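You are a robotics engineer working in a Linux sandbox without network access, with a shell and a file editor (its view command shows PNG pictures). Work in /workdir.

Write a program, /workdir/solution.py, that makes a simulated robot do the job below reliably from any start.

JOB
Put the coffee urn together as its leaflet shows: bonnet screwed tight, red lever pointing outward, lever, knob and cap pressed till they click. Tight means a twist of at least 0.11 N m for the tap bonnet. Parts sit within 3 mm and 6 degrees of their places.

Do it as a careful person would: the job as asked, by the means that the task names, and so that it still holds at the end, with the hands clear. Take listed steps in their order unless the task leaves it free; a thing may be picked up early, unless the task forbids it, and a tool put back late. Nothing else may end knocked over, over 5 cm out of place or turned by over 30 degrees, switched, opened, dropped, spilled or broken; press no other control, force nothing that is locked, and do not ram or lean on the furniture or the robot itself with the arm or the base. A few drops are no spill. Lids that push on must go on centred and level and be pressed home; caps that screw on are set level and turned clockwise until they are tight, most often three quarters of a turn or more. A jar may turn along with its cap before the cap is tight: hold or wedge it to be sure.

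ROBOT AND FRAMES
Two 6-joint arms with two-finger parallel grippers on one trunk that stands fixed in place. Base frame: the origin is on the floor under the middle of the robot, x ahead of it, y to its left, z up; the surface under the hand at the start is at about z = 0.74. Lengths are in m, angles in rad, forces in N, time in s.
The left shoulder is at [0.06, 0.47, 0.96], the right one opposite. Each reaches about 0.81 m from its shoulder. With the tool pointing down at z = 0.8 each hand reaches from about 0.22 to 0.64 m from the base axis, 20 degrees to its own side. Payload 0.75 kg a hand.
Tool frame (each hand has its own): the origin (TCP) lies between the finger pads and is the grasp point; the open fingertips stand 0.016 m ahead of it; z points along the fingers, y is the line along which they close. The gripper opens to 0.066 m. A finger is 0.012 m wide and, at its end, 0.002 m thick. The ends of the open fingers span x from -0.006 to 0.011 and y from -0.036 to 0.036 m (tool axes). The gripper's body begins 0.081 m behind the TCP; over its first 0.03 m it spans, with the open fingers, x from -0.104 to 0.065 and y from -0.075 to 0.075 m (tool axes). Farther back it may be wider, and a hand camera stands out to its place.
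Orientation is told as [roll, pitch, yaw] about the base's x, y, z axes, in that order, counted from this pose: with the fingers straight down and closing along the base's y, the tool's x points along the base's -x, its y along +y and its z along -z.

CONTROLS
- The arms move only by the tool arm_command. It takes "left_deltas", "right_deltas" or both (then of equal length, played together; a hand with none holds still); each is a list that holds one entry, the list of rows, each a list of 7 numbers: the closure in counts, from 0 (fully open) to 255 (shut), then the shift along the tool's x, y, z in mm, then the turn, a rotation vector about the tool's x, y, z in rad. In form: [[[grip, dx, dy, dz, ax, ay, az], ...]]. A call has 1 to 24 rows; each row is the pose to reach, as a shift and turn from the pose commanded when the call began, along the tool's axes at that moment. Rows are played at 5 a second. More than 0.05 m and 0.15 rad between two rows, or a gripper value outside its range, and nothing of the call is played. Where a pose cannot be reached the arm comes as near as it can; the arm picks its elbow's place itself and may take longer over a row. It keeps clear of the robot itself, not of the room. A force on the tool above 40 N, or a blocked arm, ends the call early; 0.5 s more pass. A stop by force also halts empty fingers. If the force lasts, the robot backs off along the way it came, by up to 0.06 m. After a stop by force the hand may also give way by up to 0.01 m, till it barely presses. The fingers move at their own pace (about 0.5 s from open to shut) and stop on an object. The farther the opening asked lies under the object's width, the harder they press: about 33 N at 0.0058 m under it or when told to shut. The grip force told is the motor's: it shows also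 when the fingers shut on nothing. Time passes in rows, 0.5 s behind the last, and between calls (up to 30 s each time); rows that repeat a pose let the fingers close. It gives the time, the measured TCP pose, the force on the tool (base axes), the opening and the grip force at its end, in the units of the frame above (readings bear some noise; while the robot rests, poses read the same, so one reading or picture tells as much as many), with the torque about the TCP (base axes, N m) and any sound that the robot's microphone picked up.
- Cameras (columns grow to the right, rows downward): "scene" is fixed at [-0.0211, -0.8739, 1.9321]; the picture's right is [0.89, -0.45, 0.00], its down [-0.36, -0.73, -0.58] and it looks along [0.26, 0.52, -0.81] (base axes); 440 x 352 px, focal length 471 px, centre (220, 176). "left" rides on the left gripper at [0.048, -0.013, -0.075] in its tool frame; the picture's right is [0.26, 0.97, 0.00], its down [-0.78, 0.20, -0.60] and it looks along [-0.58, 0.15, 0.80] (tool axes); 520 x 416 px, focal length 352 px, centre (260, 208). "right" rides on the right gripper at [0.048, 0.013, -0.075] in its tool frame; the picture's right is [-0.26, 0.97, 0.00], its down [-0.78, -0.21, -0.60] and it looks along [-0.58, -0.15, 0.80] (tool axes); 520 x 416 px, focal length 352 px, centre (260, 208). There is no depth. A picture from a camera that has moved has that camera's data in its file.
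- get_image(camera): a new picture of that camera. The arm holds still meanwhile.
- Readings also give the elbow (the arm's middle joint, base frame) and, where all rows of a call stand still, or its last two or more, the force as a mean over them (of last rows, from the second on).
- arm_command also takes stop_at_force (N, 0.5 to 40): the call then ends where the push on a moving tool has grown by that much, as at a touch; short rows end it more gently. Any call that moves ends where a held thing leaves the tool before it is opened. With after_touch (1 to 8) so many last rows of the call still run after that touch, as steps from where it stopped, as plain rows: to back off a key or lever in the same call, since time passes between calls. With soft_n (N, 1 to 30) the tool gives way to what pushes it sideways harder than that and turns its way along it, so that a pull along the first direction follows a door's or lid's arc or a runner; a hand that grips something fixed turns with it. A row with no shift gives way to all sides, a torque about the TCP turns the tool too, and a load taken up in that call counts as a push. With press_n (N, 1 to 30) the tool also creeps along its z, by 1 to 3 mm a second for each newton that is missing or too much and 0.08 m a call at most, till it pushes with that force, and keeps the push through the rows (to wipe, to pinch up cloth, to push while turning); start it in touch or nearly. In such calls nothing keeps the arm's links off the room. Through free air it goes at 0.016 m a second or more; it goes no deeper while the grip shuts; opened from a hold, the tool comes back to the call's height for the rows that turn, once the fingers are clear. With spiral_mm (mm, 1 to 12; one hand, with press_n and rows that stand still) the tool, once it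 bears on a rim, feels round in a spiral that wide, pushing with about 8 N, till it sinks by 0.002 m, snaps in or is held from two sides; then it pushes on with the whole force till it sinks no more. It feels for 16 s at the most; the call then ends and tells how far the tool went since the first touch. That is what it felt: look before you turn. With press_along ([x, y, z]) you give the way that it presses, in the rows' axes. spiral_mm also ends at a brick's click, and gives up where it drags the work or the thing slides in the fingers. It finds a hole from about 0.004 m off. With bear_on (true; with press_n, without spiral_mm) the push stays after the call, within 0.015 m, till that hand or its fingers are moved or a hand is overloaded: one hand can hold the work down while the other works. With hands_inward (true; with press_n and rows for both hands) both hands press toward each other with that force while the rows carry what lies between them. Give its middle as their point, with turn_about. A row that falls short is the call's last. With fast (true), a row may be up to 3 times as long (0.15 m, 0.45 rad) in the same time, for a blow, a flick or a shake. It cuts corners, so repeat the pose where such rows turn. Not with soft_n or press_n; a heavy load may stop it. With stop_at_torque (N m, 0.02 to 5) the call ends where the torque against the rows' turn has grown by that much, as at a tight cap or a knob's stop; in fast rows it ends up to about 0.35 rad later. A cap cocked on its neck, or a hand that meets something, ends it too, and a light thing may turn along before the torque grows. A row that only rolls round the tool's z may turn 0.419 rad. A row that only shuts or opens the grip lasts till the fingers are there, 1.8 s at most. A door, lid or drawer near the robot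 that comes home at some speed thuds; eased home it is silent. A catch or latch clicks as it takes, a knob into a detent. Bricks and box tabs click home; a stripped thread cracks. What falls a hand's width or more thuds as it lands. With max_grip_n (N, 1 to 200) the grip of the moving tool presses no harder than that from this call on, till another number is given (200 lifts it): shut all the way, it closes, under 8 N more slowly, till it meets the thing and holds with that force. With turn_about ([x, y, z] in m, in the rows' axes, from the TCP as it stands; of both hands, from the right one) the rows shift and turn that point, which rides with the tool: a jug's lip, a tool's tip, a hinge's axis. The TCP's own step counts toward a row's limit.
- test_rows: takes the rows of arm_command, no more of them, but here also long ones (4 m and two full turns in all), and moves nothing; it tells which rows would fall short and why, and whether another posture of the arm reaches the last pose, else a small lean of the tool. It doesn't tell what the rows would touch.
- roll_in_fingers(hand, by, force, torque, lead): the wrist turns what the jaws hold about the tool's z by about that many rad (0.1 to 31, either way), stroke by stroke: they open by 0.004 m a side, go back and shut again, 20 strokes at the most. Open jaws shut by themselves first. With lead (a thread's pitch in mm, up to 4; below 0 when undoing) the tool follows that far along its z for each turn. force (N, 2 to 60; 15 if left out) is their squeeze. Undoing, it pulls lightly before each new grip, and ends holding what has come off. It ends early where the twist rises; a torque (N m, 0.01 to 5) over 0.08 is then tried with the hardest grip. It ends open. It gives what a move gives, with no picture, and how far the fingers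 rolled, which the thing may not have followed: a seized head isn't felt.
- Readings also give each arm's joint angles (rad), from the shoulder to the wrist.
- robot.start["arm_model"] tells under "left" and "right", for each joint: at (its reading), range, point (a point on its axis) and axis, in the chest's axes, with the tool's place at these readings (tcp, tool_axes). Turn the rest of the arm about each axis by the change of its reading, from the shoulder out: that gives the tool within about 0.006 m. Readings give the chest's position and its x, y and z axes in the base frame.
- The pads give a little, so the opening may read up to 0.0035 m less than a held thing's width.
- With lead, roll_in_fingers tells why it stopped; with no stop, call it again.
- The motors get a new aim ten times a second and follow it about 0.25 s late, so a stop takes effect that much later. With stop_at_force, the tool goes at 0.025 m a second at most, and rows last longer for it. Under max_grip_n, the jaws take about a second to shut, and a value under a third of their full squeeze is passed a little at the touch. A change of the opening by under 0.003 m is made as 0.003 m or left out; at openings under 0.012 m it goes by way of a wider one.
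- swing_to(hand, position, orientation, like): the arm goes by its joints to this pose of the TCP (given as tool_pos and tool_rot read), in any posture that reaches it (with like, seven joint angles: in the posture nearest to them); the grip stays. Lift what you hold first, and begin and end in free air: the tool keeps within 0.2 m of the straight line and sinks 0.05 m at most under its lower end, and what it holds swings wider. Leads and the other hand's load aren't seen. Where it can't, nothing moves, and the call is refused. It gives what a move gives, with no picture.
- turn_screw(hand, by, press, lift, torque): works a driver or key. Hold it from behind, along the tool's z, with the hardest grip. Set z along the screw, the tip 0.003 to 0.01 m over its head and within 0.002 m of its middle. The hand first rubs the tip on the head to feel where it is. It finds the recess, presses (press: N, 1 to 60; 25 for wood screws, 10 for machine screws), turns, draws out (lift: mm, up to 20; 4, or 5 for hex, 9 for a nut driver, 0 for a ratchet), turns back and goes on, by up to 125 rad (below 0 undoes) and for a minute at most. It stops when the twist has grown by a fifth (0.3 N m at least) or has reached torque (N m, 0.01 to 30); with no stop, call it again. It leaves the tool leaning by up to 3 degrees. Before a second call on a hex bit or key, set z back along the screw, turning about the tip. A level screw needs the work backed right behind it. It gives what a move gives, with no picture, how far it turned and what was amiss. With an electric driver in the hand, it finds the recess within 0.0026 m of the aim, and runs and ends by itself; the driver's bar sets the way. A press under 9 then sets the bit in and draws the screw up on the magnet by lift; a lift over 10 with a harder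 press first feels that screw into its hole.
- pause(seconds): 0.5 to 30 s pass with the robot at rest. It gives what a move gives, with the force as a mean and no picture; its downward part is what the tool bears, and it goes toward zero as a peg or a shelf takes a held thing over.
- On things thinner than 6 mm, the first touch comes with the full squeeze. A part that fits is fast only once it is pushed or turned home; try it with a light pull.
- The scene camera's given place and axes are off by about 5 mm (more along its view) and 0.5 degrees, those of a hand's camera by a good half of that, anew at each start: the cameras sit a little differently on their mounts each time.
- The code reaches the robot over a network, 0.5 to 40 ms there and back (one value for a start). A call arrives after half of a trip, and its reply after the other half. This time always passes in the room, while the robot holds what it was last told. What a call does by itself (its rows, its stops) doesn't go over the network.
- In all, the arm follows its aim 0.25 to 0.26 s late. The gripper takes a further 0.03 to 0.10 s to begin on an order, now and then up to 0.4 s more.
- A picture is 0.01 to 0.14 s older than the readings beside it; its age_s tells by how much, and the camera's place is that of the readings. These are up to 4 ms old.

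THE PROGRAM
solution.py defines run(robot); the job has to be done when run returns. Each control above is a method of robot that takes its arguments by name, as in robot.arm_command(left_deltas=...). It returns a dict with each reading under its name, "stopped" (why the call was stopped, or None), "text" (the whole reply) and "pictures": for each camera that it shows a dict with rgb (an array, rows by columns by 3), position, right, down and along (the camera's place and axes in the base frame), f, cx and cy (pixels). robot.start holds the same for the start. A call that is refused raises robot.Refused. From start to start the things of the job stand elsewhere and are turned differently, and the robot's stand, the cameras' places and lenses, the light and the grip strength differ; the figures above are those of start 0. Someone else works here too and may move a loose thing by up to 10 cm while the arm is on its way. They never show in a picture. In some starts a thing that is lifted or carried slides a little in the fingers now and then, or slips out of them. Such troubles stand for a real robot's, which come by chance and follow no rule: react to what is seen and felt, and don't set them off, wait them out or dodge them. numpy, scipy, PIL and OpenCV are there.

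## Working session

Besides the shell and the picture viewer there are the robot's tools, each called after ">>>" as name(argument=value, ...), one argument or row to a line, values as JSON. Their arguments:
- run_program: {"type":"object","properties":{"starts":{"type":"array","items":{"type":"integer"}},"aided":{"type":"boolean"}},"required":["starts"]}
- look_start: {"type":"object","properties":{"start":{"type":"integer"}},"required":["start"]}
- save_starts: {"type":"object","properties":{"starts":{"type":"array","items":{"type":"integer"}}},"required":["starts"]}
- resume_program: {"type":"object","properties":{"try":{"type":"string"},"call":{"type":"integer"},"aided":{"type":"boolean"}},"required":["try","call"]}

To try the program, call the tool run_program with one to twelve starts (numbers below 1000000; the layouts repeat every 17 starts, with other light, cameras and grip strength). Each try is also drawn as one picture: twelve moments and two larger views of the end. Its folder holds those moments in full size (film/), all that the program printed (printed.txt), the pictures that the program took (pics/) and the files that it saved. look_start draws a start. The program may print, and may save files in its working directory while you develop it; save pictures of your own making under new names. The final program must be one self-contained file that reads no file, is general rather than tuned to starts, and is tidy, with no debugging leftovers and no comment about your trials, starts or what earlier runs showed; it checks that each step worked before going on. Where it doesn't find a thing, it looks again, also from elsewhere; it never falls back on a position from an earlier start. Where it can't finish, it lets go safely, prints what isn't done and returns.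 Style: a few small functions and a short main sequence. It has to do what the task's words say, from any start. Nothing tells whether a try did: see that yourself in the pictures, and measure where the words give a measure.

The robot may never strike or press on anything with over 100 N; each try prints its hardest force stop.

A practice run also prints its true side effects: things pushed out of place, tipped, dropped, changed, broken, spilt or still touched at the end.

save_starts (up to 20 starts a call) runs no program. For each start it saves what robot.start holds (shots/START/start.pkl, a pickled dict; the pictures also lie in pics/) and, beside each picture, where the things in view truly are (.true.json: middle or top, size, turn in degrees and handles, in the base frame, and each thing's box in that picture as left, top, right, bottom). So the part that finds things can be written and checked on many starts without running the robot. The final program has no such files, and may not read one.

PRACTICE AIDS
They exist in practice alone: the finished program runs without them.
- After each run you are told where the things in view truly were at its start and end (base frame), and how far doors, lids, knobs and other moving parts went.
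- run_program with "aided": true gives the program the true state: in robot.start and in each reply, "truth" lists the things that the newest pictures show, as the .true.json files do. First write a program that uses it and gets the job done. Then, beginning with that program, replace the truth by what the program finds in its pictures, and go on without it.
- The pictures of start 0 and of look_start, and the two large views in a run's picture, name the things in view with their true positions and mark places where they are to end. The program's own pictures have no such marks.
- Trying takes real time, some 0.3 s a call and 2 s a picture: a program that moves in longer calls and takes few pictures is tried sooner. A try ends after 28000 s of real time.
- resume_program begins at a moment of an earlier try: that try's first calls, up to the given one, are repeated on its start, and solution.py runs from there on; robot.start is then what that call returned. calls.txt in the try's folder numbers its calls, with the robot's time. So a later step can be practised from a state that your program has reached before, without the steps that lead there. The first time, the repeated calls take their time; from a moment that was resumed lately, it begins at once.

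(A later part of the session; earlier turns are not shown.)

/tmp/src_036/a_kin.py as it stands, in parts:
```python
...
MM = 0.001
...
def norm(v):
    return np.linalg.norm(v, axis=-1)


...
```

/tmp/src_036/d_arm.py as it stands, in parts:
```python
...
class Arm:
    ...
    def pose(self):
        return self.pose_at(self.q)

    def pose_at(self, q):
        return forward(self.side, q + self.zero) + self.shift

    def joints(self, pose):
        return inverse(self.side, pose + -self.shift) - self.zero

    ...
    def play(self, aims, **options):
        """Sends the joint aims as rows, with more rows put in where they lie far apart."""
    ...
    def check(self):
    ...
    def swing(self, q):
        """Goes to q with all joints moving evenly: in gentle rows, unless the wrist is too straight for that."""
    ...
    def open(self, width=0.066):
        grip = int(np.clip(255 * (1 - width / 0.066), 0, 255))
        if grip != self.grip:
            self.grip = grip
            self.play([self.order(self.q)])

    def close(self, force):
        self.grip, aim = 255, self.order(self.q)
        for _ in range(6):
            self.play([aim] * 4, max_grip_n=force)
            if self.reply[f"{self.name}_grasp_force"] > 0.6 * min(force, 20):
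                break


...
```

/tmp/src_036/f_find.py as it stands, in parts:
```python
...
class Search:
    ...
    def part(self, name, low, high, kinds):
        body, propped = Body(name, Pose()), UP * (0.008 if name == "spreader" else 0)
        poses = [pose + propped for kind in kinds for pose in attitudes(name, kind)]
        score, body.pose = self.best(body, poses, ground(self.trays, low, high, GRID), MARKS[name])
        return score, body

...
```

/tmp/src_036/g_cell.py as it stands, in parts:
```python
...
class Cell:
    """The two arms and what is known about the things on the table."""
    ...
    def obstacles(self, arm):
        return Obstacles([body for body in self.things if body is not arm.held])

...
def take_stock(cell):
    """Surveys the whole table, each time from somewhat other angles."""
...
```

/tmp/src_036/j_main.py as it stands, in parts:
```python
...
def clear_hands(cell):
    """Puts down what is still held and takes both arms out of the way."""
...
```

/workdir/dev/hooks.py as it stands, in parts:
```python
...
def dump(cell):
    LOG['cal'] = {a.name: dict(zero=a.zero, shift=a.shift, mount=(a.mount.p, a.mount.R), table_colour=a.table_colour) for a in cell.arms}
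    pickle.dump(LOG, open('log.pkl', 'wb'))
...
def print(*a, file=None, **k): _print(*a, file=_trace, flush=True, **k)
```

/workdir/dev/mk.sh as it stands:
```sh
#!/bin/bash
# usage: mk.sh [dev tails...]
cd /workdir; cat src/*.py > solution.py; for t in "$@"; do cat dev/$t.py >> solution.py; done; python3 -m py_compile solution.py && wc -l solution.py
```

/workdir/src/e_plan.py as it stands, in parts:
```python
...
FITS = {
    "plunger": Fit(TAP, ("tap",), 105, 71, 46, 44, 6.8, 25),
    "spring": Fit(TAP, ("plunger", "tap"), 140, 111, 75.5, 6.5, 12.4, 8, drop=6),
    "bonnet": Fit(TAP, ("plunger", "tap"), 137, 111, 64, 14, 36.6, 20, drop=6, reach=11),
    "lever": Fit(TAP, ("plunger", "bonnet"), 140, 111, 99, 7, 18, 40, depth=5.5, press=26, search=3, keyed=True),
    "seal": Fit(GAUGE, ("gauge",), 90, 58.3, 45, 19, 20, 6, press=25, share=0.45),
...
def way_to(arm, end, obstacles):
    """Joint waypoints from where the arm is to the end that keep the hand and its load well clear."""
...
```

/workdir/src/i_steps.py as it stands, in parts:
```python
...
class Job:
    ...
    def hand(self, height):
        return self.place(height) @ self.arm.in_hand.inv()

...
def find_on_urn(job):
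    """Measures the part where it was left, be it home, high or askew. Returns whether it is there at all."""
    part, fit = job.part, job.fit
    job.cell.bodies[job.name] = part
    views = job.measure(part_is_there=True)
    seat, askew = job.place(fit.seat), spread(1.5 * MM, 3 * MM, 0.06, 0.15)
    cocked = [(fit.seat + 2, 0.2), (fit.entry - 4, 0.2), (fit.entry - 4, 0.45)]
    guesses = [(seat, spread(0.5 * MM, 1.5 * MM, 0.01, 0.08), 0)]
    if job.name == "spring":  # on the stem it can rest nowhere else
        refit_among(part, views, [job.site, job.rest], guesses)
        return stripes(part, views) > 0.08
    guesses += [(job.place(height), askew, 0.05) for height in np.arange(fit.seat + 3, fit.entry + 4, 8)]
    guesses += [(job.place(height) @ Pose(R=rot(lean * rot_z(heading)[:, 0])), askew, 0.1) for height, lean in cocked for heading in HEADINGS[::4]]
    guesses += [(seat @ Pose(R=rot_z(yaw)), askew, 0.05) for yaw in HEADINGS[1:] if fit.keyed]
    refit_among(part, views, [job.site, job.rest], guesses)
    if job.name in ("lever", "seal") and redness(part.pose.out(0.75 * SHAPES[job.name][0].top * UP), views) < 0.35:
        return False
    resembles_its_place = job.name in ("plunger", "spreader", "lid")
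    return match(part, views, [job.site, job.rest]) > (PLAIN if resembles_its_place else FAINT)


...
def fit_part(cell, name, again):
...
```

```bash
cd /workdir; sed -i 's/return stripes(part, views) > 0.08/return stripes(part, views) > 0.07/' src/i_steps.py; cat > dev/mid.py <<'E'


# ===== dev: let parts fall in mid-carry, one chain of parts after the other
RNG = np.random.default_rng(); DROP = set(FITS); _bring = bring
def bring(job):
    if job.name in DROP:
        DROP.remove(job.name); arm = job.arm
        way = [arm.q, *way_to(arm, arm.joints(job.hand(job.fit.arrive)), job.cell.obstacles(arm))]
        path = np.vstack([np.linspace(a, b, 20) for a, b in zip(way, way[1:])]); P = np.array([arm.pose_at(q).p for q in path])
        far = np.r_[0, np.cumsum(norm(np.diff(P[:, :2], axis=0)))]; k = np.searchsorted(far, RNG.uniform(.1, .6) * far[-1])
        for q in way[1:1 + k // 20]: arm.swing(q)
        arm.swing(path[k]); print('DROP', job.name, 'at', (job.part.pose.p * 1000).round(), now())
        held, arm.held = arm.held, None
        arm.open(max(arm.width, job.fit.width * MM) + 0.008); arm.play([arm.order(arm.q)] * 4); arm.close(10); arm.held = held
        arm.check()
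    _bring(job)
def run(robot):
    cell = Cell(robot); chains = [['plunger', 'spring'], ['seal', 'tube', 'cap'], ['pump', 'basket', 'spreader', 'lid', 'knob']]
    order = [[1, 0, 2], [2, 0, 1], [0, 2, 1], [0, 1, 2]][int(abs(robot.start['right_tool_pos'][0]) * 1e4) % 4]
    stocked, out = False, []
    try:
        for chain in (chains[k] for k in order):
            todo, troubles = list(chain), 0
            while todo and troubles < 4 and cell.arms[0].reply['t'] < (1900 if not troubles else 2300):
                try:
                    if not stocked: clear_hands(cell); take_stock(cell); stocked = True
                    fit_part(cell, todo[0], again=troubles > 0); out.append(f"{todo.pop(0)}+{troubles}"); troubles = 0
                except (Trouble, robot.Refused, ValueError) as trouble:
                    print(f"{todo[0]}: {trouble}"); stocked, troubles = False, troubles + 1
            if todo and troubles: out.append(f"{todo[0]} FAILED"); cell.job = None
        clear_hands(cell)
    except Exception: traceback.print_exc(file=_trace); out.append('CRASH')
    print('END', now(), out); dump(cell); _print(out)
    raise RuntimeError('test build, not a solution')
E
dev/mk.sh hooks tr mid
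```

```text
2146 solution.py
```

>>> run_program(
  starts=[111,113,119,120,123,125,128,133],
  aided=true,
)

```text
start 111: the program crashed; ended at 2489 s after 1224 calls; force stops 0; side effects: urn pump was dropped, not set down; urn basket was dropped, not set down; urn lid was dropped, not set down; picture: runs/038_start111/film.png
truly, at the start (base frame, m): coffee urn middle [0.508, -0.015, 0.827], turned -109.0 degrees; pump tube middle [0.587, -0.388, 0.817], turned -175.0 degrees; grounds basket middle [0.532, -0.284, 0.768], turned -176.0 degrees; water spreader middle [0.378, 0.263, 0.761], turned -90.0 degrees; urn lid middle [0.532, 0.33, 0.763], turned -90.0 degrees; tap plunger middle [0.44, -0.235, 0.777], turned -90.0 degrees; tap spring middle [0.356, -0.246, 0.752], turned -172.0 degrees; gauge seal middle [0.65, -0.327, 0.753], turned 151.0 degrees; gauge tube middle [0.505, -0.4, 0.805], turned -90.0 degrees; sight knob middle [0.421, 0.465, 0.754], turned -135.0 degrees; tap bonnet middle [0.434, -0.502, 0.757], turned 3.0 degrees; tap lever middle [0.294, -0.402, 0.748], turned -7.0 degrees; parts tray middle [0.47, -0.315, 0.755], turned -90.0 degrees; parts tray middle [0.47, 0.315, 0.746], turned -90.0 degrees
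truly, at the end (base frame, m): coffee urn middle [0.508, -0.015, 0.827], turned -109.0 degrees; urn lid middle [0.541, 0.001, 0.927], turned -178.0 degrees; tap plunger middle [0.417, 0.043, 0.819], turned -167.0 degrees; tap spring middle [0.417, 0.043, 0.824], turned 156.0 degrees; gauge seal middle [0.65, -0.327, 0.753], turned 151.0 degrees; gauge tube middle [0.505, -0.4, 0.805], turned -90.0 degrees; sight knob middle [0.541, 0.001, 0.952], turned -28.0 degrees; tap bonnet middle [0.434, -0.502, 0.757], turned 3.0 degrees; tap lever middle [0.294, -0.402, 0.748], turned -7.0 degrees; gauge cap middle [0.439, -0.358, 0.752], turned -60.0 degrees; parts tray middle [0.47, 0.315, 0.746], turned -90.0 degrees; parts tray middle [0.47, -0.315, 0.755], turned -90.0 degrees
['plunger+1', 'spring+1', 'pump+1', 'basket+1', 'spreader+1', 'lid+1', 'knob+2']
Traceback (most recent call last):
  File "solution.py", line 2146, in run
    raise RuntimeError('test build, not a solution')
RuntimeError: test build, not a solution

start 113: the program crashed; ended at 2019 s after 917 calls; force stops 0; side effects: none; picture: runs/038_start113/film.png
truly, at the start (base frame, m): coffee urn middle [0.496, 0.014, 0.827], turned -107.0 degrees; pump tube middle [0.57, -0.385, 0.817], turned -90.0 degrees; grounds basket middle [0.55, -0.27, 0.768], turned -90.0 degrees; water spreader middle [0.365, 0.327, 0.762], turned 178.0 degrees; urn lid middle [0.566, 0.377, 0.763], turned -89.0 degrees; tap plunger middle [0.645, -0.229, 0.773], turned 57.0 degrees; tap spring middle [0.397, -0.364, 0.752], turned 60.0 degrees; gauge seal middle [0.444, -0.419, 0.757], turned 153.0 degrees; gauge tube middle [0.505, -0.4, 0.805], turned -90.0 degrees; sight knob middle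 [0.424, 0.459, 0.758], turned -156.0 degrees; tap bonnet middle [0.528, -0.486, 0.757], turned 80.0 degrees; tap lever middle [0.351, -0.221, 0.752], turned 79.0 degrees; gauge cap middle [0.422, -0.281, 0.752], turned -127.0 degrees; parts tray middle [0.47, -0.315, 0.755], turned -90.0 degrees; parts tray middle [0.504, 0.362, 0.746], turned -89.0 degrees
truly, at the end (base frame, m): coffee urn middle [0.496, 0.014, 0.827], turned -107.0 degrees; pump tube middle [0.53, 0.032, 0.851], turned 148.0 degrees; grounds basket middle [0.549, -0.13, 0.79], turned 18.0 degrees; water spreader middle [0.365, 0.327, 0.762], turned 178.0 degrees; urn lid middle [0.566, 0.377, 0.763], turned -89.0 degrees; tap plunger middle [0.404, 0.07, 0.819], turned 49.0 degrees; tap spring middle [0.404, 0.07, 0.824], turned 35.0 degrees; gauge seal middle [0.444, -0.42, 0.757], turned 153.0 degrees; gauge tube middle [0.505, -0.401, 0.805], turned -90.0 degrees; sight knob middle [0.424, 0.459, 0.758], turned -156.0 degrees; tap bonnet middle [0.528, -0.486, 0.757], turned 80.0 degrees; tap lever middle [0.351, -0.222, 0.752], turned 79.0 degrees; gauge cap middle [0.422, -0.282, 0.752], turned -127.0 degrees; parts tray middle [0.47, -0.316, 0.755], turned -90.0 degrees; parts tray middle [0.504, 0.362, 0.746], turned -89.0 degrees
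['plunger+1', 'spring+3', 'pump+1', 'basket FAILED']
Traceback (most recent call last):
  File "solution.py", line 2146, in run
    raise RuntimeError('test build, not a solution')
RuntimeError: test build, not a solution

start 119: the program crashed; ended at 2319 s after 1118 calls; force stops 0; side effects: none; picture: runs/038_start119/film.png
truly, at the start (base frame, m): coffee urn middle [0.494, -0.076, 0.827], turned -97.0 degrees; pump tube middle [0.371, -0.421, 0.817], turned 15.0 degrees; grounds basket middle [0.5, -0.32, 0.768], turned -90.0 degrees; water spreader middle [0.286, 0.265, 0.762], turned 107.0 degrees; urn lid middle [0.483, 0.267, 0.763], turned -113.0 degrees; tap plunger middle [0.406, -0.269, 0.777], turned -123.0 degrees; tap spring middle [0.521, -0.402, 0.752], turned -83.0 degrees; gauge seal middle [0.27, -0.444, 0.757], turned 33.0 degrees; gauge tube middle [0.455, -0.45, 0.805], turned -90.0 degrees; sight knob middle [0.336, 0.423, 0.754], turned -78.0 degrees; tap bonnet middle [0.301, -0.55, 0.757], turned -53.0 degrees; tap lever middle [0.274, -0.238, 0.754], turned 176.0 degrees; gauge cap middle [0.286, -0.401, 0.752], turned 6.0 degrees; parts tray middle [0.42, 0.265, 0.746], turned -90.0 degrees; parts tray middle [0.42, -0.365, 0.755], turned -90.0 degrees
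truly, at the end (base frame, m): coffee urn middle [0.494, -0.076, 0.827], turned -97.0 degrees; urn lid middle [0.524, -0.053, 0.927], turned 111.0 degrees; tap plunger middle [0.394, -0.036, 0.819], turned 100.0 degrees; tap spring middle [0.521, -0.402, 0.752], turned -83.0 degrees; gauge seal middle [0.27, -0.444, 0.757], turned 33.0 degrees; gauge tube middle [0.455, -0.45, 0.805], turned -90.0 degrees; sight knob middle [0.524, -0.054, 0.957], turned 146.0 degrees; tap bonnet middle [0.301, -0.55, 0.757], turned -53.0 degrees; tap lever middle [0.274, -0.238, 0.754], turned 176.0 degrees; gauge cap middle [0.286, -0.401, 0.752], turned 6.0 degrees; parts tray middle [0.42, -0.365, 0.755], turned -90.0 degrees; parts tray middle [0.42, 0.265, 0.746], turned -90.0 degrees
['pump+1', 'basket+1', 'spreader+1', 'lid+1', 'knob FAILED', 'plunger+1']
Traceback (most recent call last):
  File "solution.py", line 2146, in run
    raise RuntimeError('test build, not a solution')
RuntimeError: test build, not a solution

start 120: the program crashed; ended at 2512 s after 1117 calls; force stops 0; side effects: none; picture: runs/038_start120/film.png
truly, at the start (base frame, m): coffee urn middle [0.543, -0.079, 0.827], turned -94.0 degrees; pump tube middle [0.47, -0.542, 0.813], turned 136.0 degrees; grounds basket middle [0.515, -0.353, 0.768], turned 70.0 degrees; water spreader middle [0.342, 0.244, 0.761], turned -86.0 degrees; urn lid middle [0.491, 0.321, 0.763], turned -86.0 degrees; tap plunger middle [0.248, -0.323, 0.773], turned -163.0 degrees; gauge seal middle [0.292, -0.335, 0.757], turned 41.0 degrees; gauge tube middle [0.455, -0.45, 0.805], turned -90.0 degrees; sight knob middle [0.331, 0.404, 0.758], turned -12.0 degrees; tap bonnet middle [0.35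, -0.403, 0.761], turned -54.0 degrees; tap lever middle [0.284, -0.243, 0.754], turned -157.0 degrees; gauge cap middle [0.349, -0.314, 0.752], turned -73.0 degrees; parts tray middle [0.42, -0.365, 0.755], turned -90.0 degrees; parts tray middle [0.43, 0.302, 0.746], turned -86.0 degrees
truly, at the end (base frame, m): coffee urn middle [0.455, -0.029, 0.827], turned -95.0 degrees; pump tube middle [0.483, -0.005, 0.851], turned 172.0 degrees; grounds basket middle [0.515, -0.354, 0.768], turned 70.0 degrees; water spreader middle [0.342, 0.244, 0.761], turned -86.0 degrees; urn lid middle [0.491, 0.321, 0.763], turned -86.0 degrees; tap plunger middle [0.353, 0.005, 0.819], turned 58.0 degrees; gauge seal middle [0.474, -0.13, 0.8], turned -164.0 degrees; gauge tube middle [0.299, 0.011, 0.746], turned -66.0 degrees; sight knob middle [0.331, 0.404, 0.758], turned -12.0 degrees; tap bonnet middle [0.35, -0.403, 0.761], turned -54.0 degrees; tap lever middle [0.284, -0.243, 0.754], turned -157.0 degrees; parts tray middle [0.42, -0.365, 0.755], turned -90.0 degrees; parts tray middle [0.43, 0.302, 0.746], turned -86.0 degrees
['seal+2', 'tube FAILED', 'plunger+1', 'spring FAILED', 'pump+3']
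Traceback (most recent call last):
  File "solution.py", line 2146, in run
    raise RuntimeError('test build, not a solution')
RuntimeError: test build, not a solution

start 123: the program crashed; ended at 2148 s after 1255 calls; force stops 0; side effects: none; picture: runs/038_start123/film.png
truly, at the start (base frame, m): coffee urn middle [0.509, 0.016, 0.827], turned -93.0 degrees; pump tube middle [0.39, -0.432, 0.813], turned -167.0 degrees; grounds basket middle [0.5, -0.22, 0.768], turned -90.0 degrees; water spreader middle [0.343, 0.399, 0.759], turned -162.0 degrees; urn lid middle [0.501, 0.441, 0.763], turned -80.0 degrees; tap plunger middle [0.368, -0.176, 0.777], turned -24.0 degrees; tap spring middle [0.319, -0.286, 0.752], turned 114.0 degrees; gauge seal middle [0.288, -0.345, 0.757], turned -71.0 degrees; gauge tube middle [0.455, -0.35, 0.805], turned -90.0 degrees; sight knob middle [0.294, 0.507, 0.758], turned -99.0 degrees; tap bonnet middle [0.295, -0.434, 0.757], turned 95.0 degrees; tap lever middle [0.263, -0.156, 0.754], turned -113.0 degrees; gauge cap middle [0.451, -0.459, 0.748], turned 180.0 degrees; parts tray middle [0.42, -0.265, 0.755], turned -90.0 degrees; parts tray middle [0.443, 0.415, 0.746], turned -80.0 degrees
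truly, at the end (base frame, m): coffee urn middle [0.509, 0.016, 0.827], turned -93.0 degrees; pump tube middle [0.39, -0.432, 0.813], turned -167.0 degrees; grounds basket middle [0.5, -0.22, 0.768], turned -90.0 degrees; water spreader middle [0.343, 0.399, 0.759], turned -162.0 degrees; urn lid middle [0.501, 0.441, 0.763], turned -80.0 degrees; tap plunger middle [0.368, -0.176, 0.777], turned -24.0 degrees; tap spring middle [0.319, -0.286, 0.752], turned 114.0 degrees; gauge seal middle [0.53, -0.083, 0.8], turned -102.0 degrees; gauge tube middle [0.531, -0.083, 0.847], turned 45.0 degrees; sight knob middle [0.294, 0.507, 0.758], turned -99.0 degrees; tap bonnet middle [0.295, -0.434, 0.757], turned 95.0 degrees; tap lever middle [0.263, -0.156, 0.754], turned -113.0 degrees; gauge cap middle [0.53, -0.083, 0.904], turned 111.0 degrees; parts tray middle [0.443, 0.415, 0.746], turned -80.0 degrees; parts tray middle [0.42, -0.265, 0.755], turned -90.0 degrees
['seal+1', 'tube+1', 'cap FAILED']
Traceback (most recent call last):
  File "solution.py", line 2146, in run
    raise RuntimeError('test build, not a solution')
RuntimeError: test build, not a solution

start 125: the program crashed; ended at 2156 s after 987 calls; force stops 0; side effects: none; picture: runs/038_start125/film.png
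truly, at the start (base frame, m): coffee urn middle [0.5, -0.106, 0.827], turned -98.0 degrees; pump tube middle [0.482, -0.494, 0.817], turned 108.0 degrees; grounds basket middle [0.45, -0.37, 0.768], turned -90.0 degrees; water spreader middle [0.279, 0.201, 0.761], turned -93.0 degrees; urn lid middle [0.436, 0.26, 0.763], turned -93.0 degrees; tap plunger middle [0.289, -0.32, 0.777], turned -48.0 degrees; tap spring middle [0.33, -0.49, 0.752], turned -4.0 degrees; gauge seal middle [0.505, -0.58, 0.753], turned -79.0 degrees; gauge tube middle [0.405, -0.5, 0.805], turned -90.0 degrees; sight knob middle [0.247, 0.351, 0.758], turned 55.0 degrees; tap bonnet middle [0.26, -0.524, 0.761], turned -103.0 degrees; tap lever middle [0.238, -0.286, 0.754], turned 9.0 degrees; gauge cap middle [0.543, -0.524, 0.748], turned -179.0 degrees; parts tray middle [0.37, -0.415, 0.755], turned -90.0 degrees; parts tray middle [0.374, 0.248, 0.746], turned -93.0 degrees
truly, at the end (base frame, m): coffee urn middle [0.5, -0.106, 0.827], turned -98.0 degrees; pump tube middle [0.481, -0.494, 0.817], turned 107.0 degrees; grounds basket middle [0.449, -0.37, 0.768], turned -90.0 degrees; water spreader middle [0.279, 0.201, 0.761], turned -93.0 degrees; urn lid middle [0.436, 0.26, 0.763], turned -93.0 degrees; tap plunger middle [0.4, -0.065, 0.819], turned -43.0 degrees; gauge seal middle [0.513, -0.207, 0.8], turned 103.0 degrees; gauge tube middle [0.512, -0.207, 0.847], turned 21.0 degrees; sight knob middle [0.247, 0.351, 0.758], turned 55.0 degrees; tap bonnet middle [0.259, -0.524, 0.761], turned -103.0 degrees; tap lever middle [0.237, -0.286, 0.754], turned 9.0 degrees; gauge cap middle [0.812, -0.609, 0.75], turned 29.0 degrees; parts tray middle [0.369, -0.415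, 0.755], turned -90.0 degrees; parts tray middle [0.374, 0.248, 0.746], turned -93.0 degrees
['seal+1', 'tube+2', 'cap FAILED', 'plunger+1', 'spring FAILED']
Traceback (most recent call last):
  File "solution.py", line 2146, in run
    raise RuntimeError('test build, not a solution')
RuntimeError: test build, not a solution

start 128: the program crashed; ended at 2341 s after 980 calls; force stops 0; side effects: none; picture: runs/038_start128/film.png
truly, at the start (base frame, m): coffee urn middle [0.508, -0.015, 0.827], turned -109.0 degrees; pump tube middle [0.587, -0.388, 0.817], turned -175.0 degrees; grounds basket middle [0.532, -0.284, 0.768], turned -176.0 degrees; water spreader middle [0.378, 0.263, 0.761], turned -90.0 degrees; urn lid middle [0.532, 0.33, 0.763], turned -90.0 degrees; tap plunger middle [0.44, -0.235, 0.777], turned -90.0 degrees; tap spring middle [0.356, -0.246, 0.752], turned -172.0 degrees; gauge seal middle [0.65, -0.327, 0.753], turned 151.0 degrees; gauge tube middle [0.505, -0.4, 0.805], turned -90.0 degrees; sight knob middle [0.421, 0.465, 0.754], turned -135.0 degrees; tap bonnet middle [0.434, -0.502, 0.757], turned 3.0 degrees; tap lever middle [0.294, -0.402, 0.748], turned -7.0 degrees; gauge cap middle [0.439, -0.358, 0.752], turned -60.0 degrees; parts tray middle [0.47, 0.315, 0.746], turned -90.0 degrees; parts tray middle [0.47, -0.315, 0.755], turned -90.0 degrees
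truly, at the end (base frame, m): coffee urn middle [0.508, -0.014, 0.827], turned -109.0 degrees; pump tube middle [0.587, -0.387, 0.817], turned -176.0 degrees; grounds basket middle [0.514, -0.26, 0.768], turned -176.0 degrees; water spreader middle [0.378, 0.263, 0.761], turned -90.0 degrees; urn lid middle [0.532, 0.33, 0.763], turned -90.0 degrees; tap plunger middle [0.416, 0.044, 0.819], turned -166.0 degrees; tap spring middle [0.298, 0.007, 0.746], turned -148.0 degrees; gauge seal middle [0.501, -0.116, 0.8], turned 47.0 degrees; gauge tube middle [0.533, -0.252, 0.809], turned -67.0 degrees; sight knob middle [0.421, 0.465, 0.754], turned -135.0 degrees; tap bonnet middle [0.434, -0.502, 0.757], turned 3.0 degrees; tap lever middle [0.294, -0.402, 0.748], turned -7.0 degrees; gauge cap middle [0.44, -0.356, 0.752], turned -61.0 degrees; parts tray middle [0.47, 0.315, 0.746], turned -90.0 degrees; parts tray middle [0.471, -0.314, 0.755], turned -90.0 degrees
['seal+2', 'tube FAILED', 'plunger+1', 'spring FAILED']
Traceback (most recent call last):
  File "solution.py", line 2146, in run
    raise RuntimeError('test build, not a solution')
RuntimeError: test build, not a solution

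start 133: the program crashed; ended at 2349 s after 1128 calls; force stops 0; side effects: none; picture: runs/038_start133/film.png
truly, at the start (base frame, m): coffee urn middle [0.511, -0.061, 0.827], turned -107.0 degrees; pump tube middle [0.494, -0.544, 0.813], turned 103.0 degrees; grounds basket middle [0.5, -0.32, 0.768], turned -90.0 degrees; water spreader middle [0.288, 0.275, 0.762], turned -39.0 degrees; urn lid middle [0.482, 0.28, 0.763], turned -90.0 degrees; tap plunger middle [0.36, -0.263, 0.777], turned -24.0 degrees; tap spring middle [0.572, -0.403, 0.752], turned 31.0 degrees; gauge seal middle [0.381, -0.481, 0.757], turned 10.0 degrees; gauge tube middle [0.455, -0.45, 0.805], turned -90.0 degrees; sight knob middle [0.34, 0.413, 0.756], turned -69.0 degrees; tap bonnet middle [0.324, -0.467, 0.761], turned 85.0 degrees; tap lever middle [0.291, -0.239, 0.754], turned 139.0 degrees; gauge cap middle [0.271, -0.455, 0.752], turned 162.0 degrees; parts tray middle [0.42, 0.265, 0.746], turned -90.0 degrees; parts tray middle [0.42, -0.365, 0.755], turned -90.0 degrees
truly, at the end (base frame, m): coffee urn middle [0.511, -0.061, 0.827], turned -107.0 degrees; pump tube middle [0.394, -0.428, 0.759], turned 107.0 degrees; grounds basket middle [0.453, -0.341, 0.768], turned -89.0 degrees; water spreader middle [0.288, 0.275, 0.762], turned -39.0 degrees; urn lid middle [0.482, 0.28, 0.763], turned -90.0 degrees; tap plunger middle [0.418, -0.006, 0.819], turned -1.0 degrees; tap spring middle [0.419, -0.006, 0.824], turned 68.0 degrees; gauge seal middle [0.508, -0.162, 0.8], turned -175.0 degrees; gauge tube middle [0.508, -0.162, 0.847], turned -3.0 degrees; sight knob middle [0.34, 0.413, 0.756], turned -69.0 degrees; tap bonnet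 middle [0.323, -0.467, 0.761], turned 85.0 degrees; tap lever middle [0.291, -0.238, 0.754], turned 139.0 degrees; gauge cap middle [0.458, -0.322, 0.756], turned 145.0 degrees; parts tray middle [0.42, -0.365, 0.755], turned -90.0 degrees; parts tray middle [0.42, 0.265, 0.746], turned -90.0 degrees
['plunger+1', 'spring+2', 'seal+1', 'tube+1', 'cap FAILED', 'pump FAILED']
Traceback (most recent call last):
  File "solution.py", line 2146, in run
    raise RuntimeError('test build, not a solution')
RuntimeError: test build, not a solution
```

```bash
cd /workdir; dev/mk.sh; for s in 113 120 128 125; do echo "#### $s"; grep -v "  fit" runs/038_start$s/trace.txt | grep -vE "^  (push|expect|hold|TEXT|jump)|^ (lowered|engaged|grip)" | sed -E "s/\{'name.*'centre': (\[[^]]*\]).*'tilt': ([0-9]+).*/\1 tilt \2/" | cut -c1-150 | awk '!/^==/' | head -75; done
```

```text
1988 solution.py
#### 113
STOCK t61/104 03:03:28 missing [] []
 route right c0.6 tilt 30 None
DROP plunger at [ 562.0 -106.0  958.0] t167/104 03:04:13
plunger: the plunger slipped out of the fingers
  MOVED plunger v24->v25 [-147.0   76.0  -21.0] to [ 498.0 -153.0  752.0] tilt 83
STOCK t220/264 03:05:37 missing [] []
 EXAM plunger v47 q0.63 lean 84/83 at [ 497.0 -154.0  753.0] err [-1.0 -1.0  1.0] tv47
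 route right c3.1 tilt 50 [358.0 -40.0 740.0]
 EXAM plunger v53 q0.66 lean 1/0 at [359.0 -39.0 774.0] err [-2.0 -1.0  1.0] tv53
 route left c0.3 tilt 20 None
 INSPECT plunger True 0.14 d[-0.2  0.2  0.3] lean 0.1 yaw 0 fast False TRUE v62 d[-1.6 -0.7  0.5] tilt 0 yaw 157 urn [529.0  31.0] -107.0 0
 route right c0.8 tilt 20 None
DROP spring at [ 476.0 -182.0  870.0] t479/451 03:09:43
spring: the spring slipped out of the fingers
  MOVED spring v67->v68 [ 86.0 198.0  -6.0] to [ 483.0 -166.0  746.0] tilt 90
STOCK t537/580 03:11:33 missing [] ["spring off 2 fallen False [0.483, -0.166, 0.746] tilt 90
 EXAM spring v90 q0.36 lean 88/90 at [ 481.0 -175.0  746.0] err [-2.0 -9.0  0.0] tv90
 INSPECT spring False 0.49 d[-0.0 -0.4  1.4] lean 0.1 yaw 0 fast False TRUE v93 d[-146.2  201.9  -77.7] tilt 90 yaw -72 urn [529.0  31.0] -107.0 0
 route right c8.1 tilt -80 [306.0 -74.0 746.0]
 EXAM spring v98 q0.42 lean 88/90 at [313.0 -73.0 743.0] err [-4.0  7.0 -3.0] tv98
 route right c8.9 tilt 90 [312.0 -88.0 746.0]
 EXAM spring v103 q0.40 lean 87/90 at [312.0 -82.0 746.0] err [-4.0  7.0  0.0] tv103
 route right c4.5 tilt 50 [312.0  40.0 740.0]
spring: the spring slipped out of the fingers
  MOVED spring v105->v106 [67.0 -1.0  2.0] to [383.0 -90.0 748.0] tilt 0
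STOCK t862/904 03:19:46 missing [] []
 EXAM spring v127 q0.47 lean 1/0 at [381.0 -89.0 747.0] err [-2.0  1.0 -1.0] tv127
 route right c0.9 tilt 20 None
spring: the spring slipped out of the fingers
  MOVED spring v131->v132 [-20.0 -76.0  -2.0] to [ 363.0 -166.0  746.0] tilt 90
STOCK t1008/1051 03:22:31 missing [] ["spring off 3 fallen False [0.363, -0.166, 0.746] tilt 90
 EXAM spring v153 q0.30 lean 91/90 at [ 364.0 -176.0  750.0] err [  1.0 -10.0   4.0] tv153
 route right c3.6 tilt 50 [313.0  20.0 740.0]
 EXAM spring v160 q0.52 lean 3/180 at [305.0  22.0 751.0] err [-8.0 -2.0  3.0] tv160
 route left c0.2 tilt 10 None
 INSPECT spring True 0.24 d[ 0.1 -0.7  0.3] lean 0.1 yaw 0 fast False TRUE v169 d[-1.6 -0.7  0.3] tilt 180 yaw 142 urn [529.0  31.0] -107.0 0
 route right c1.8 tilt 50 None
DROP pump at [ 538.0 -133.0  963.0] t1261/1231 03:27:30
pump: the pump slipped out of the fingers
  MOVED pump v174->v175 [-131.0  290.0  -61.0] to [439.0 -95.0 756.0] tilt 98
STOCK t1316/1358 03:29:05 missing [] []
 EXAM pump v196 q0.42 lean 101/98 at [437.0 -94.0 754.0] err [-2.0  1.0 -2.0] tv196
 route right c5.0 tilt 60 [371.0 -80.0 740.0]
 EXAM pump v202 q0.53 lean 0/0 at [372.0 -80.0 815.0] err [-2.0 -1.0  2.0] tv202
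 route left c0.9 tilt 40 None
 INSPECT pump True 0.73 d[ 0.1 -0.1  2.2] lean 0.5 yaw 0 fast False TRUE v210 d[-0.3 -1.2  0.1] tilt 0 yaw -105 urn [529.0  31.0] -107.0 0
 route right c2.2 tilt 40 None
DROP basket at [ 518.0  -97.0 1019.0] t1557/1524 03:32:17
basket: the basket slipped out of the fingers
  MOVED basket v215->v216 [-27.0 149.0  30.0] to [ 523.0 -121.0  798.0] tilt 54
STOCK t1612/1654 03:34:09 missing [] ["basket off 8 fallen False [0.523, -0.121, 0.798] tilt 54
  MOVED basket v237->v238 [ 7.0  2.0 -1.0] to [ 529.0 -120.0  797.0] tilt 49
 EXAM basket v238 q0.22 lean 91/49 at [ 527.0 -120.0  795.0] err [-2.0 -0.0 -2.0] tv238
 INSPECT basket False 23.47 d[ 0.5  2.5 70.4] lean 25.1 yaw 1 fast False TRUE v240 d[-43.7 144.5 -74.7] tilt 49 yaw 120 urn [529.0  31.0] -107.0 0
basket: the basket was not found
STOCK t1758/1802 03:37:12 missing [] ["basket off 22 fallen False [0.529, -0.12, 0.797] tilt 49
 EXAM basket v263 q0.20 lean 89/49 at [ 505.0 -122.0  798.0] err [-24.0  -2.0   1.0] tv263
 INSPECT basket False 23.20 d[-0.3  2.0 69.6] lean 25.1 yaw 1 fast False TRUE v265 d[-43.7 144.5 -74.7] tilt 49 yaw 120 urn [529.0  31.0] -107.0 0
basket: the basket was not found
STOCK t1906/1949 03:39:56 missing [] ["basket off 21 fallen False [0.529, -0.12, 0.797] tilt 49
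  MOVED basket v287->v288 [22.0 -6.0 -6.0] to [ 551.0 -126.0  791.0] tilt 35
 EXAM basket v288 q0.18 lean 89/35 at [ 540.0 -126.0  795.0] err [-11.0  -0.0   4.0] tv288
 INSPECT basket False 23.54 d[-1.2  2.2 70.6] lean 25.2 yaw 1 fast False TRUE v290 d[-65.8 148.2 -81.7] tilt 34 yaw 125 urn [529.0  31.0] -107.0 0
basket: the basket was not found
END t2019/2014 03:41:05 ['plunger+1', 'spring+3', 'pump+1', 'basket FAILED']
#### 120
STOCK t60/103 03:03:34 missing [] []
 route right c1.0 tilt 20 None
  MOVED urn v19->v20 [-52.0  29.0   0.0] to [491.0 -50.0 827.0] tilt 0
seal: the urn has been moved
  MOVED urn v20->v21 [-36.0  21.0   0.0] to [455.0 -29.0 827.0] tilt 0
STOCK t187/231 03:05:10 missing [] []
 EXAM seal v42 q0.69 lean 1/0 at [ 289.0 -334.0  758.0] err [-3.0  1.0  1.0] tv42
 route right c0.9 tilt 20 None
DROP seal at [ 378.0 -271.0  817.0] t280/231 03:05:51
seal: the seal slipped out of the fingers
  MOVED seal v47->v48 [55.0 70.0 -4.0] to [ 347.0 -265.0  753.0] tilt 90
STOCK t333/376 03:07:50 missing [] []
 EXAM seal v69 q0.56 lean 88/90 at [ 343.0 -265.0  755.0] err [-4.0  0.0  2.0] tv69
 route right c4.9 tilt 50 [ 263.0 -120.0  740.0]
 EXAM seal v74 q0.68 lean 1/0 at [ 261.0 -117.0  755.0] err [-5.0  1.0  2.0] tv74
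 route right c0.8 tilt 20 None
 INSPECT seal True 0.14 d[-0.0  0.4 -0.1] lean 0.3 yaw -0 fast False TRUE v87 d[-0.7  1.0  1.8] tilt 1 yaw -69 urn [484.0  -5.0] -95.0 0
 route right c0.3 tilt 10 None
DROP tube at [ 493.0 -287.0  847.0] t608/566 03:12:49
tube: the tube slipped out of the fingers
  MOVED tube v91->v92 [142.0 312.0 -59.0] to [ 597.0 -138.0  746.0] tilt 90
STOCK t670/715 03:15:07 missing [] []
 EXAM tube v114 q0.45 lean 89/90 at [ 592.0 -137.0  747.0] err [-5.0  1.0  1.0] tv114
 route right c8.0 tilt 90 [ 403.0 -183.0  746.0]
tube: the right arm has no clear way
tube: the right arm has no clear way
tube: the right arm has no clear way
STOCK t881/925 03:19:19 missing [] []
 route right c0.5 tilt 10 None
DROP plunger at [ 300.0 -216.0  861.0] t969/925 03:19:53
plunger: the plunger slipped out of the fingers
  MOVED plunger v142->v143 [ 12.0 138.0 -21.0] to [ 260.0 -185.0  752.0] tilt 83
STOCK t1034/1077 03:22:05 missing [] []
 EXAM plunger v164 q0.59 lean 83/83 at [ 255.0 -184.0  753.0] err [-5.0  1.0  1.0] tv164
 route right c5.7 tilt 90 [283.0 -37.0 748.0]
 EXAM plunger v170 q0.62 lean 81/83 at [309.0 -56.0 755.0] err [-6.0  0.0  3.0] tv170
 route right c3.3 tilt 50 [306.0 -60.0 740.0]
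 EXAM plunger v175 q0.66 lean 1/0 at [308.0 -60.0 774.0] err [-5.0  1.0  1.0] tv175
 route right c0.3 tilt 10 None
 INSPECT plunger True 0.14 d[-0.3 -0.3 -0.3] lean 0.0 yaw 0 fast False TRUE v183 d[-1.4  1.0  0.5] tilt 0 yaw 153 urn [484.0  -5.0] -95.0 0
 route right c0.7 tilt 10 None
DROP spring at [ 452.0 -200.0  950.0] t1352/1077 03:28:23
spring: the spring slipped out of the fingers
  MOVED spring v187->v188 [ -2.0 273.0  -6.0] to [ 321.0 -207.0  746.0] tilt 90
STOCK t1417/1460 03:29:57 missing [] ["spring off 2 fallen False [0.321, -0.207, 0.746] tilt 90
 EXAM spring v209 q0.26 lean 2/90 at [ 317.0 -206.0  744.0] err [-4.0  1.0 -2.0] tv209
 INSPECT spring False 0.15 d[ 0.2  0.3 -0.9] lean 0.1 yaw -0 fast False TRUE v210 d[ 12.0 215.0 -77.7] tilt 90 yaw 103 urn [484.0  -5.0] -95.0 0
spring: the spring was not found
STOCK t1549/1593 03:31:58 missing [] ["spring off 4 fallen False [0.321, -0.207, 0.746] tilt 90
 EXAM spring v234 q0.48 lean 91/90 at [ 318.0 -203.0  743.0] err [-3.0  4.0 -3.0] tv234
spring: there is no way to take the spring
STOCK t1693/1736 03:36:11 missing [] []
 EXAM spring v256 q0.52 lean 93/90 at [ 318.0 -203.0  741.0] err [-3.0  4.0 -5.0] tv256
spring: there is no way to take the spring
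STOCK t1836/1879 03:41:00 missing [] ["spring off 5 fallen False [0.321, -0.207, 0.746] tilt 90
 route right c0.9 tilt 30 None
DROP pump at [ 523.0 -299.0  904.0] t1936/1879 03:41:45
pump: the pump slipped out of the fingers
  MOVED pump v281->v282 [-63.0 324.0 -55.0] to [ 407.0 -218.0  758.0] tilt 99
  MOVED tube v281->v282 [-66.0 154.0   0.0] to [299.0  11.0 746.0] tilt 90
STOCK t2000/2044 03:44:38 missing [] ["spring off 5 fallen False [0.407, -0.218, 0.758] tilt 99
 EXAM pump v303 q0.26 lean 98/99 at [ 471.0 -233.0  758.0] err [ 64.0 -15.0  -0.0] tv303
 INSPECT pump False 0.04 d[-0.1  0.1 -0.0] lean 0.2 yaw -0 fast False TRUE v306 d[ 58.3 218.5 -92.8] tilt 99 yaw 92 urn [484.0  -5.0] -95.0 0
pump: the pump was not found
STOCK t2146/2189 03:47:32 missing [] ["spring off 6 fallen False [0.407, -0.218, 0.758] tilt 99
 EXAM pump v328 q0.22 lean 97/99 at [ 326.0 -235.0  745.0] err [-81.0 -17.0 -13.0] tv328
 INSPECT pump False 0.02 d[-0.0  0.0  0.1] lean 0.0 yaw -0 fast False TRUE v331 d[ 58.3 218.5 -92.8] tilt 99 yaw 92 urn [484.0  -5.0] -95.0 0
pump: the pump was not found
STOCK t2291/2333 03:50:06 missing [] ["spring off 4 fallen False [0.321, -0.207, 0.746] tilt 90
 EXAM pump v353 q0.44 lean 98/99 at [ 403.0 -215.0  755.0] err [-4.0  3.0 -3.0] tv353
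 route right c5.1 tilt 60 [ 318.0 -100.0  740.0]
 EXAM pump v359 q0.57 lean 0/0 at [320.0 -98.0 815.0] err [-5.0  1.0  2.0] tv359
 route right c0.8 tilt 30 None
 INSPECT pump True 0.38 d[ 0.4 -0.3  1.0] lean 0.3 yaw -0 fast False TRUE v367 d[ 1.2 -0.3  0.1] tilt 0 yaw -93 urn [484.0  -5.0] -95.0 0
END t2512/2507 03:53:08 ['seal+2', 'tube FAILED', 'plunger+1', 'spring FAILED', 'pump+3']
#### 128
STOCK t59/102 03:04:23 missing [] []
 route right c2.1 tilt 30 None
DROP seal at [ 614.0 -271.0  936.0] t167/102 03:05:04
seal: the seal slipped out of the fingers
  MOVED seal v24->v25 [-51.0  72.0   0.0] to [ 599.0 -255.0  753.0] tilt 90
STOCK t226/269 03:07:19 missing [] ["seal off 4 fallen False [0.599, -0.255, 0.753] tilt 90
  MOVED basket v44->v45 [-19.0  23.0   0.0] to [ 513.0 -261.0  768.0] tilt 0
 EXAM seal v46 q0.54 lean 90/90 at [ 600.0 -255.0  754.0] err [1.0 0.0 1.0] tv46
seal: there is no way to take the seal
STOCK t376/418 03:11:49 missing [] []
 EXAM seal v68 q0.53 lean 92/90 at [ 599.0 -254.0  756.0] err [-0.0  1.0  3.0] tv68
 route right c8.2 tilt 90 [390.0 -40.0 750.0]
 EXAM seal v74 q0.55 lean 90/90 at [377.0 -40.0 753.0] err [-0.0  1.0  4.0] tv74
 route right c4.0 tilt -40 [317.0  -0.0 740.0]
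 EXAM seal v79 q0.64 lean 1/179 at [320.0   1.0 756.0] err [  2.0   3.0 -33.0] tv77
 route right c0.6 tilt 20 None
 INSPECT seal True 0.16 d[ 0.2  0.4 -0.0] lean 0.2 yaw 0 fast False TRUE v92 d[0.4 0.7 1.8] tilt 180 yaw 156 urn [542.0   2.0] -109.0 0
 route right c0.2 tilt 10 None
DROP tube at [ 531.0 -253.0  846.0] t732/701 03:20:14
tube: the tube slipped out of the fingers
  MOVED tube v96->v97 [ 26.0 147.0   4.0] to [ 531.0 -253.0  809.0] tilt 0
STOCK t794/837 03:23:17 missing [] ["tube off 223 fallen False [0.531, -0.253, 0.809] tilt 0
 EXAM tube v118 q0.39 lean 90/0 at [ 424.0 -448.0  747.0] err [-107.0 -195.0  -62.0] tv118
 INSPECT tube True 7.35 d[ 0.8 -0.2 22.0] lean 25.9 yaw -3 fast False TRUE v121 d[-72.6 120.5 -38.0] tilt 0 yaw 43 urn [542.0   2.0] -109.0 0
 INSPECT tube True 7.66 d[ 4.3 -0.7 22.6] lean 25.3 yaw -1 fast False TRUE v123 d[-72.6 120.5 -38.0] tilt 0 yaw 43 urn [542.0   2.0] -109.0 0
 AGAIN
tube: the fingers missed the tube
STOCK t956/999 03:26:29 missing [] ["tube off 230 fallen True [0.531, -0.253, 0.809] tilt 0
 EXAM tube v145 q0.46 lean 91/0 at [ 306.0 -306.0  744.0] err [-225.0  -53.0  -65.0] tv145
tube: there is no way to take the tube
STOCK t1114/1156 03:29:57 missing [] ["tube off 128 fallen True [0.531, -0.253, 0.809] tilt 0
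 EXAM tube v167 q0.36 lean 90/0 at [ 630.0 -327.0  745.0] err [ 99.0 -74.0 -64.0] tv167
tube: there is no way to take the tube
STOCK t1273/1315 03:33:18 missing [] ["tube off 74 fallen True [0.531, -0.253, 0.809] tilt 0
 route right c0.7 tilt 20 None
DROP plunger at [ 455.0 -147.0  911.0] t1374/1315 03:34:03
plunger: the plunger slipped out of the fingers
  MOVED plunger v192->v193 [  6.0  63.0 -23.0] to [ 446.0 -172.0  754.0] tilt 78
STOCK t1432/1475 03:36:55 missing [] ["tube off 205 fallen True [0.532, -0.253, 0.809] tilt 0
 EXAM plunger v214 q0.50 lean 81/78 at [ 446.0 -172.0  756.0] err [-0.0 -0.0  2.0] tv214
 route right c5.7 tilt 60 [319.0   0.0 740.0]
 EXAM plunger v220 q0.61 lean 1/0 at [322.0  -3.0 774.0] err [-0.0 -2.0  1.0] tv220
 route left c0.2 tilt 10 None
 INSPECT plunger True 0.10 d[ 0.3 -0.1 -0.1] lean 0.4 yaw 0 fast False TRUE v230 d[-0.1  1.1  0.5] tilt 0 yaw -57 urn [542.0   2.0] -109.0 0
 route right c0.8 tilt 20 None
DROP spring at [ 397.0 -189.0  818.0] t1697/1665 03:40:53
spring: the spring slipped out of the fingers
  MOVED spring v235->v236 [ 73.0 -25.0  -2.0] to [ 430.0 -269.0  750.0] tilt 90
STOCK t1751/1794 03:42:42 missing [] ["spring off 1 fallen False [0.533, -0.252, 0.809] tilt 0
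 EXAM spring v257 q0.20 lean 89/90 at [ 431.0 -271.0  750.0] err [ 1.0 -2.0  0.0] tv257
 INSPECT spring False 1.18 d[-0.6  0.0  3.5] lean 0.2 yaw -0 fast False TRUE v260 d[-115.3  292.5  -73.6] tilt 90 yaw -154 urn [542.0   2.0] -109.0 0
spring: the spring was not found
STOCK t1896/1938 03:45:23 missing [] ["tube off 225 fallen True [0.533, -0.252, 0.809] tilt 0
 EXAM spring v282 q0.49 lean 88/90 at [ 432.0 -268.0  749.0] err [ 2.0  1.0 -1.0] tv282
 route right c7.3 tilt -90 [308.0   6.0 746.0]
 EXAM spring v287 q0.32 lean 88/90 at [324.0  -3.0 746.0] err [ 5.0  2.0 -0.0] tv287
 route left c7.1 tilt 100 [308.0   6.0 746.0]
 EXAM spring v292 q0.15 lean 85/90 at [309.0   9.0 749.0] err [0.0 3.0 3.0] tv292
spring: the spring has rolled away
STOCK t2188/2232 03:51:54 missing [] ["tube off 74 fallen True [0.533, -0.252, 0.809] tilt 0
 EXAM spring v314 q0.48 lean 87/90 at [311.0   4.0 746.0] err [ 2.0 -2.0  0.0] tv314
 route right c4.1 tilt 50 [314.0   0.0 740.0]
spring: the fingers missed the spring
END t2341/2331 03:53:44 ['seal+2', 'tube FAILED', 'plunger+1', 'spring FAILED']
#### 125
STOCK t58/100 03:03:51 missing [] []
 route right c0.8 tilt 20 None
DROP seal at [ 545.0 -454.0  883.0] t158/100 03:04:30
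seal: the seal slipped out of the fingers
  MOVED seal v24->v25 [ 39.0 130.0   0.0] to [ 544.0 -450.0  753.0] tilt 0
STOCK t213/256 03:05:56 missing [] []
 EXAM seal v46 q0.67 lean 1/0 at [ 545.0 -453.0  755.0] err [ 1.0 -3.0  2.0] tv46
 route right c0.9 tilt 20 None
 INSPECT seal True 0.11 d[ 0.3  0.2 -0.2] lean 0.3 yaw 0 fast False TRUE v59 d[0.1 0.2 1.8] tilt 0 yaw -159 urn [530.0 -84.0] -98.0 0
 route right c0.3 tilt 10 None
DROP tube at [ 448.0 -457.0  851.0] t419/386 03:09:12
tube: the tube slipped out of the fingers
  MOVED tube v63->v64 [42.0 47.0  0.0] to [ 447.0 -453.0  805.0] tilt 0
STOCK t479/522 03:11:34 missing [] []
 EXAM tube v85 q0.42 lean 0/0 at [ 448.0 -457.0  805.0] err [ 1.0 -4.0 -0.0] tv85
 INSPECT tube True 6.97 d[ 0.6 -1.0 20.9] lean 25.3 yaw -2 fast False TRUE v88 d[ 31.2 253.0 -42.0] tilt 0 yaw 21 urn [530.0 -84.0] -98.0 0
 INSPECT tube True 7.11 d[ 0.5 -1.0 21.3] lean 25.1 yaw -4 fast False TRUE v90 d[ 31.2 253.0 -42.0] tilt 0 yaw 21 urn [530.0 -84.0] -98.0 0
 AGAIN
tube: the fingers missed the tube
STOCK t648/690 03:14:38 missing [] []
 EXAM tube v112 q0.42 lean 0/0 at [ 449.0 -457.0  804.0] err [ 2.0 -4.0 -1.0] tv112
 route right c0.3 tilt 10 None
 INSPECT tube True 0.33 d[ 0.7  0.5 -1.3] lean 0.3 yaw 0 fast False TRUE v123 d[ 1.1  0.3 -0.0] tilt 0 yaw 119 urn [530.0 -84.0] -98.0 0
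 route right c1.4 tilt -20 None
DROP cap at [ 568.0 -443.0  855.0] t839/690 03:17:09
cap: the cap slipped out of the fingers
  MOVED cap v127->v128 [269.0 -85.0   2.0] to [ 812.0 -609.0  750.0] tilt 87
STOCK t896/939 03:18:44 missing [] ["cap off 531 fallen False [0.812, -0.609, 0.75] tilt 87
cap: no camera gets near enough
STOCK t1002/1044 03:20:26 missing [] ["cap off 594 fallen False [0.812, -0.609, 0.75] tilt 87
cap: no camera gets near enough
STOCK t1109/1152 03:23:00 missing [] ["cap off 689 fallen False [0.812, -0.609, 0.75] tilt 87
 EXAM cap v189 q0.24 lean 1/87 at [717.0  74.0 747.0] err [-95.0 683.0  -3.0] tv189
 INSPECT cap False 0.21 d[ 0.6 -0.2 -0.1] lean 0.1 yaw 0 fast False TRUE v192 d[-352.0  356.7 -154.5] tilt 87 yaw 127 urn [530.0 -84.0] -98.0 0
cap: the cap was not found
STOCK t1270/1313 03:26:08 missing [] ["cap off 531 fallen False [0.812, -0.609, 0.75] tilt 87
 route right c0.4 tilt 10 None
DROP plunger at [ 367.0 -221.0  834.0] t1370/1313 03:26:51
plunger: the plunger slipped out of the fingers
  MOVED plunger v217->v218 [ 93.0 117.0 -25.0] to [ 382.0 -203.0  752.0] tilt 83
STOCK t1425/1468 03:28:33 missing [] ["cap off 761 fallen False [0.812, -0.609, 0.75] tilt 87
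 EXAM plunger v239 q0.54 lean 82/83 at [ 384.0 -205.0  753.0] err [ 2.0 -2.0  1.0] tv239
 route right c5.5 tilt 90 [ 260.0 -152.0  748.0]
 EXAM plunger v245 q0.54 lean 82/83 at [ 260.0 -120.0  753.0] err [ 2.0 -1.0  1.0] tv245
 route right c2.8 tilt 60 [ 260.0 -120.0  740.0]
 EXAM plunger v250 q0.59 lean 1/0 at [ 263.0 -120.0  773.0] err [ 3.0 -1.0  0.0] tv250
 route right c0.3 tilt 10 None
 INSPECT plunger True 0.18 d[ 0.1 -0.5 -0.1] lean 0.1 yaw -0 fast False TRUE v260 d[-1.3 -0.7  0.5] tilt 0 yaw 55 urn [530.0 -84.0] -98.0 0
 route right c0.5 tilt 10 None
DROP spring at [ 450.0 -353.0  916.0] t1728/1468 03:33:18
spring: the spring slipped out of the fingers
  MOVED spring v264->v268 [107.0 136.0   2.0] to [ 436.0 -354.0  754.0] tilt 90
STOCK t1786/1828 03:36:01 missing [] ["cap off 638 fallen False [0.436, -0.354, 0.754] tilt 90
 EXAM spring v287 q0.05 lean 91/90 at [ 471.0 -135.0  743.0] err [ 35.0 219.0 -11.0] tv285
 INSPECT spring False 0.13 d[ 0.0  0.4 -0.6] lean 0.2 yaw -0 fast False TRUE v285 d[-77.1 280.5 -69.6] tilt 90 yaw 41 urn [530.0 -84.0] -98.0 0
spring: the spring was not found
STOCK t1933/1976 03:38:59 missing [] ["cap off 763 fallen False [0.436, -0.354, 0.754] tilt 90
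spring: no camera gets near enough
STOCK t2049/2092 03:41:14 missing [] ["cap off 457 fallen False [0.436, -0.354, 0.754] tilt 90
 EXAM spring v331 q0.07 lean 87/90 at [ 542.0 -414.0  748.0] err [106.0 -60.0  -6.0] tv329
 INSPECT spring False 1.28 d[-1.0  0.8  3.6] lean 0.3 yaw -0 fast False TRUE v329 d[-77.1 280.5 -69.6] tilt 90 yaw 41 urn [530.0 -84.0] -98.0 0
spring: the spring was not found
END t2156/2149 03:42:01 ['seal+1', 'tube+2', 'cap FAILED', 'plunger+1', 'spring FAILED']
```

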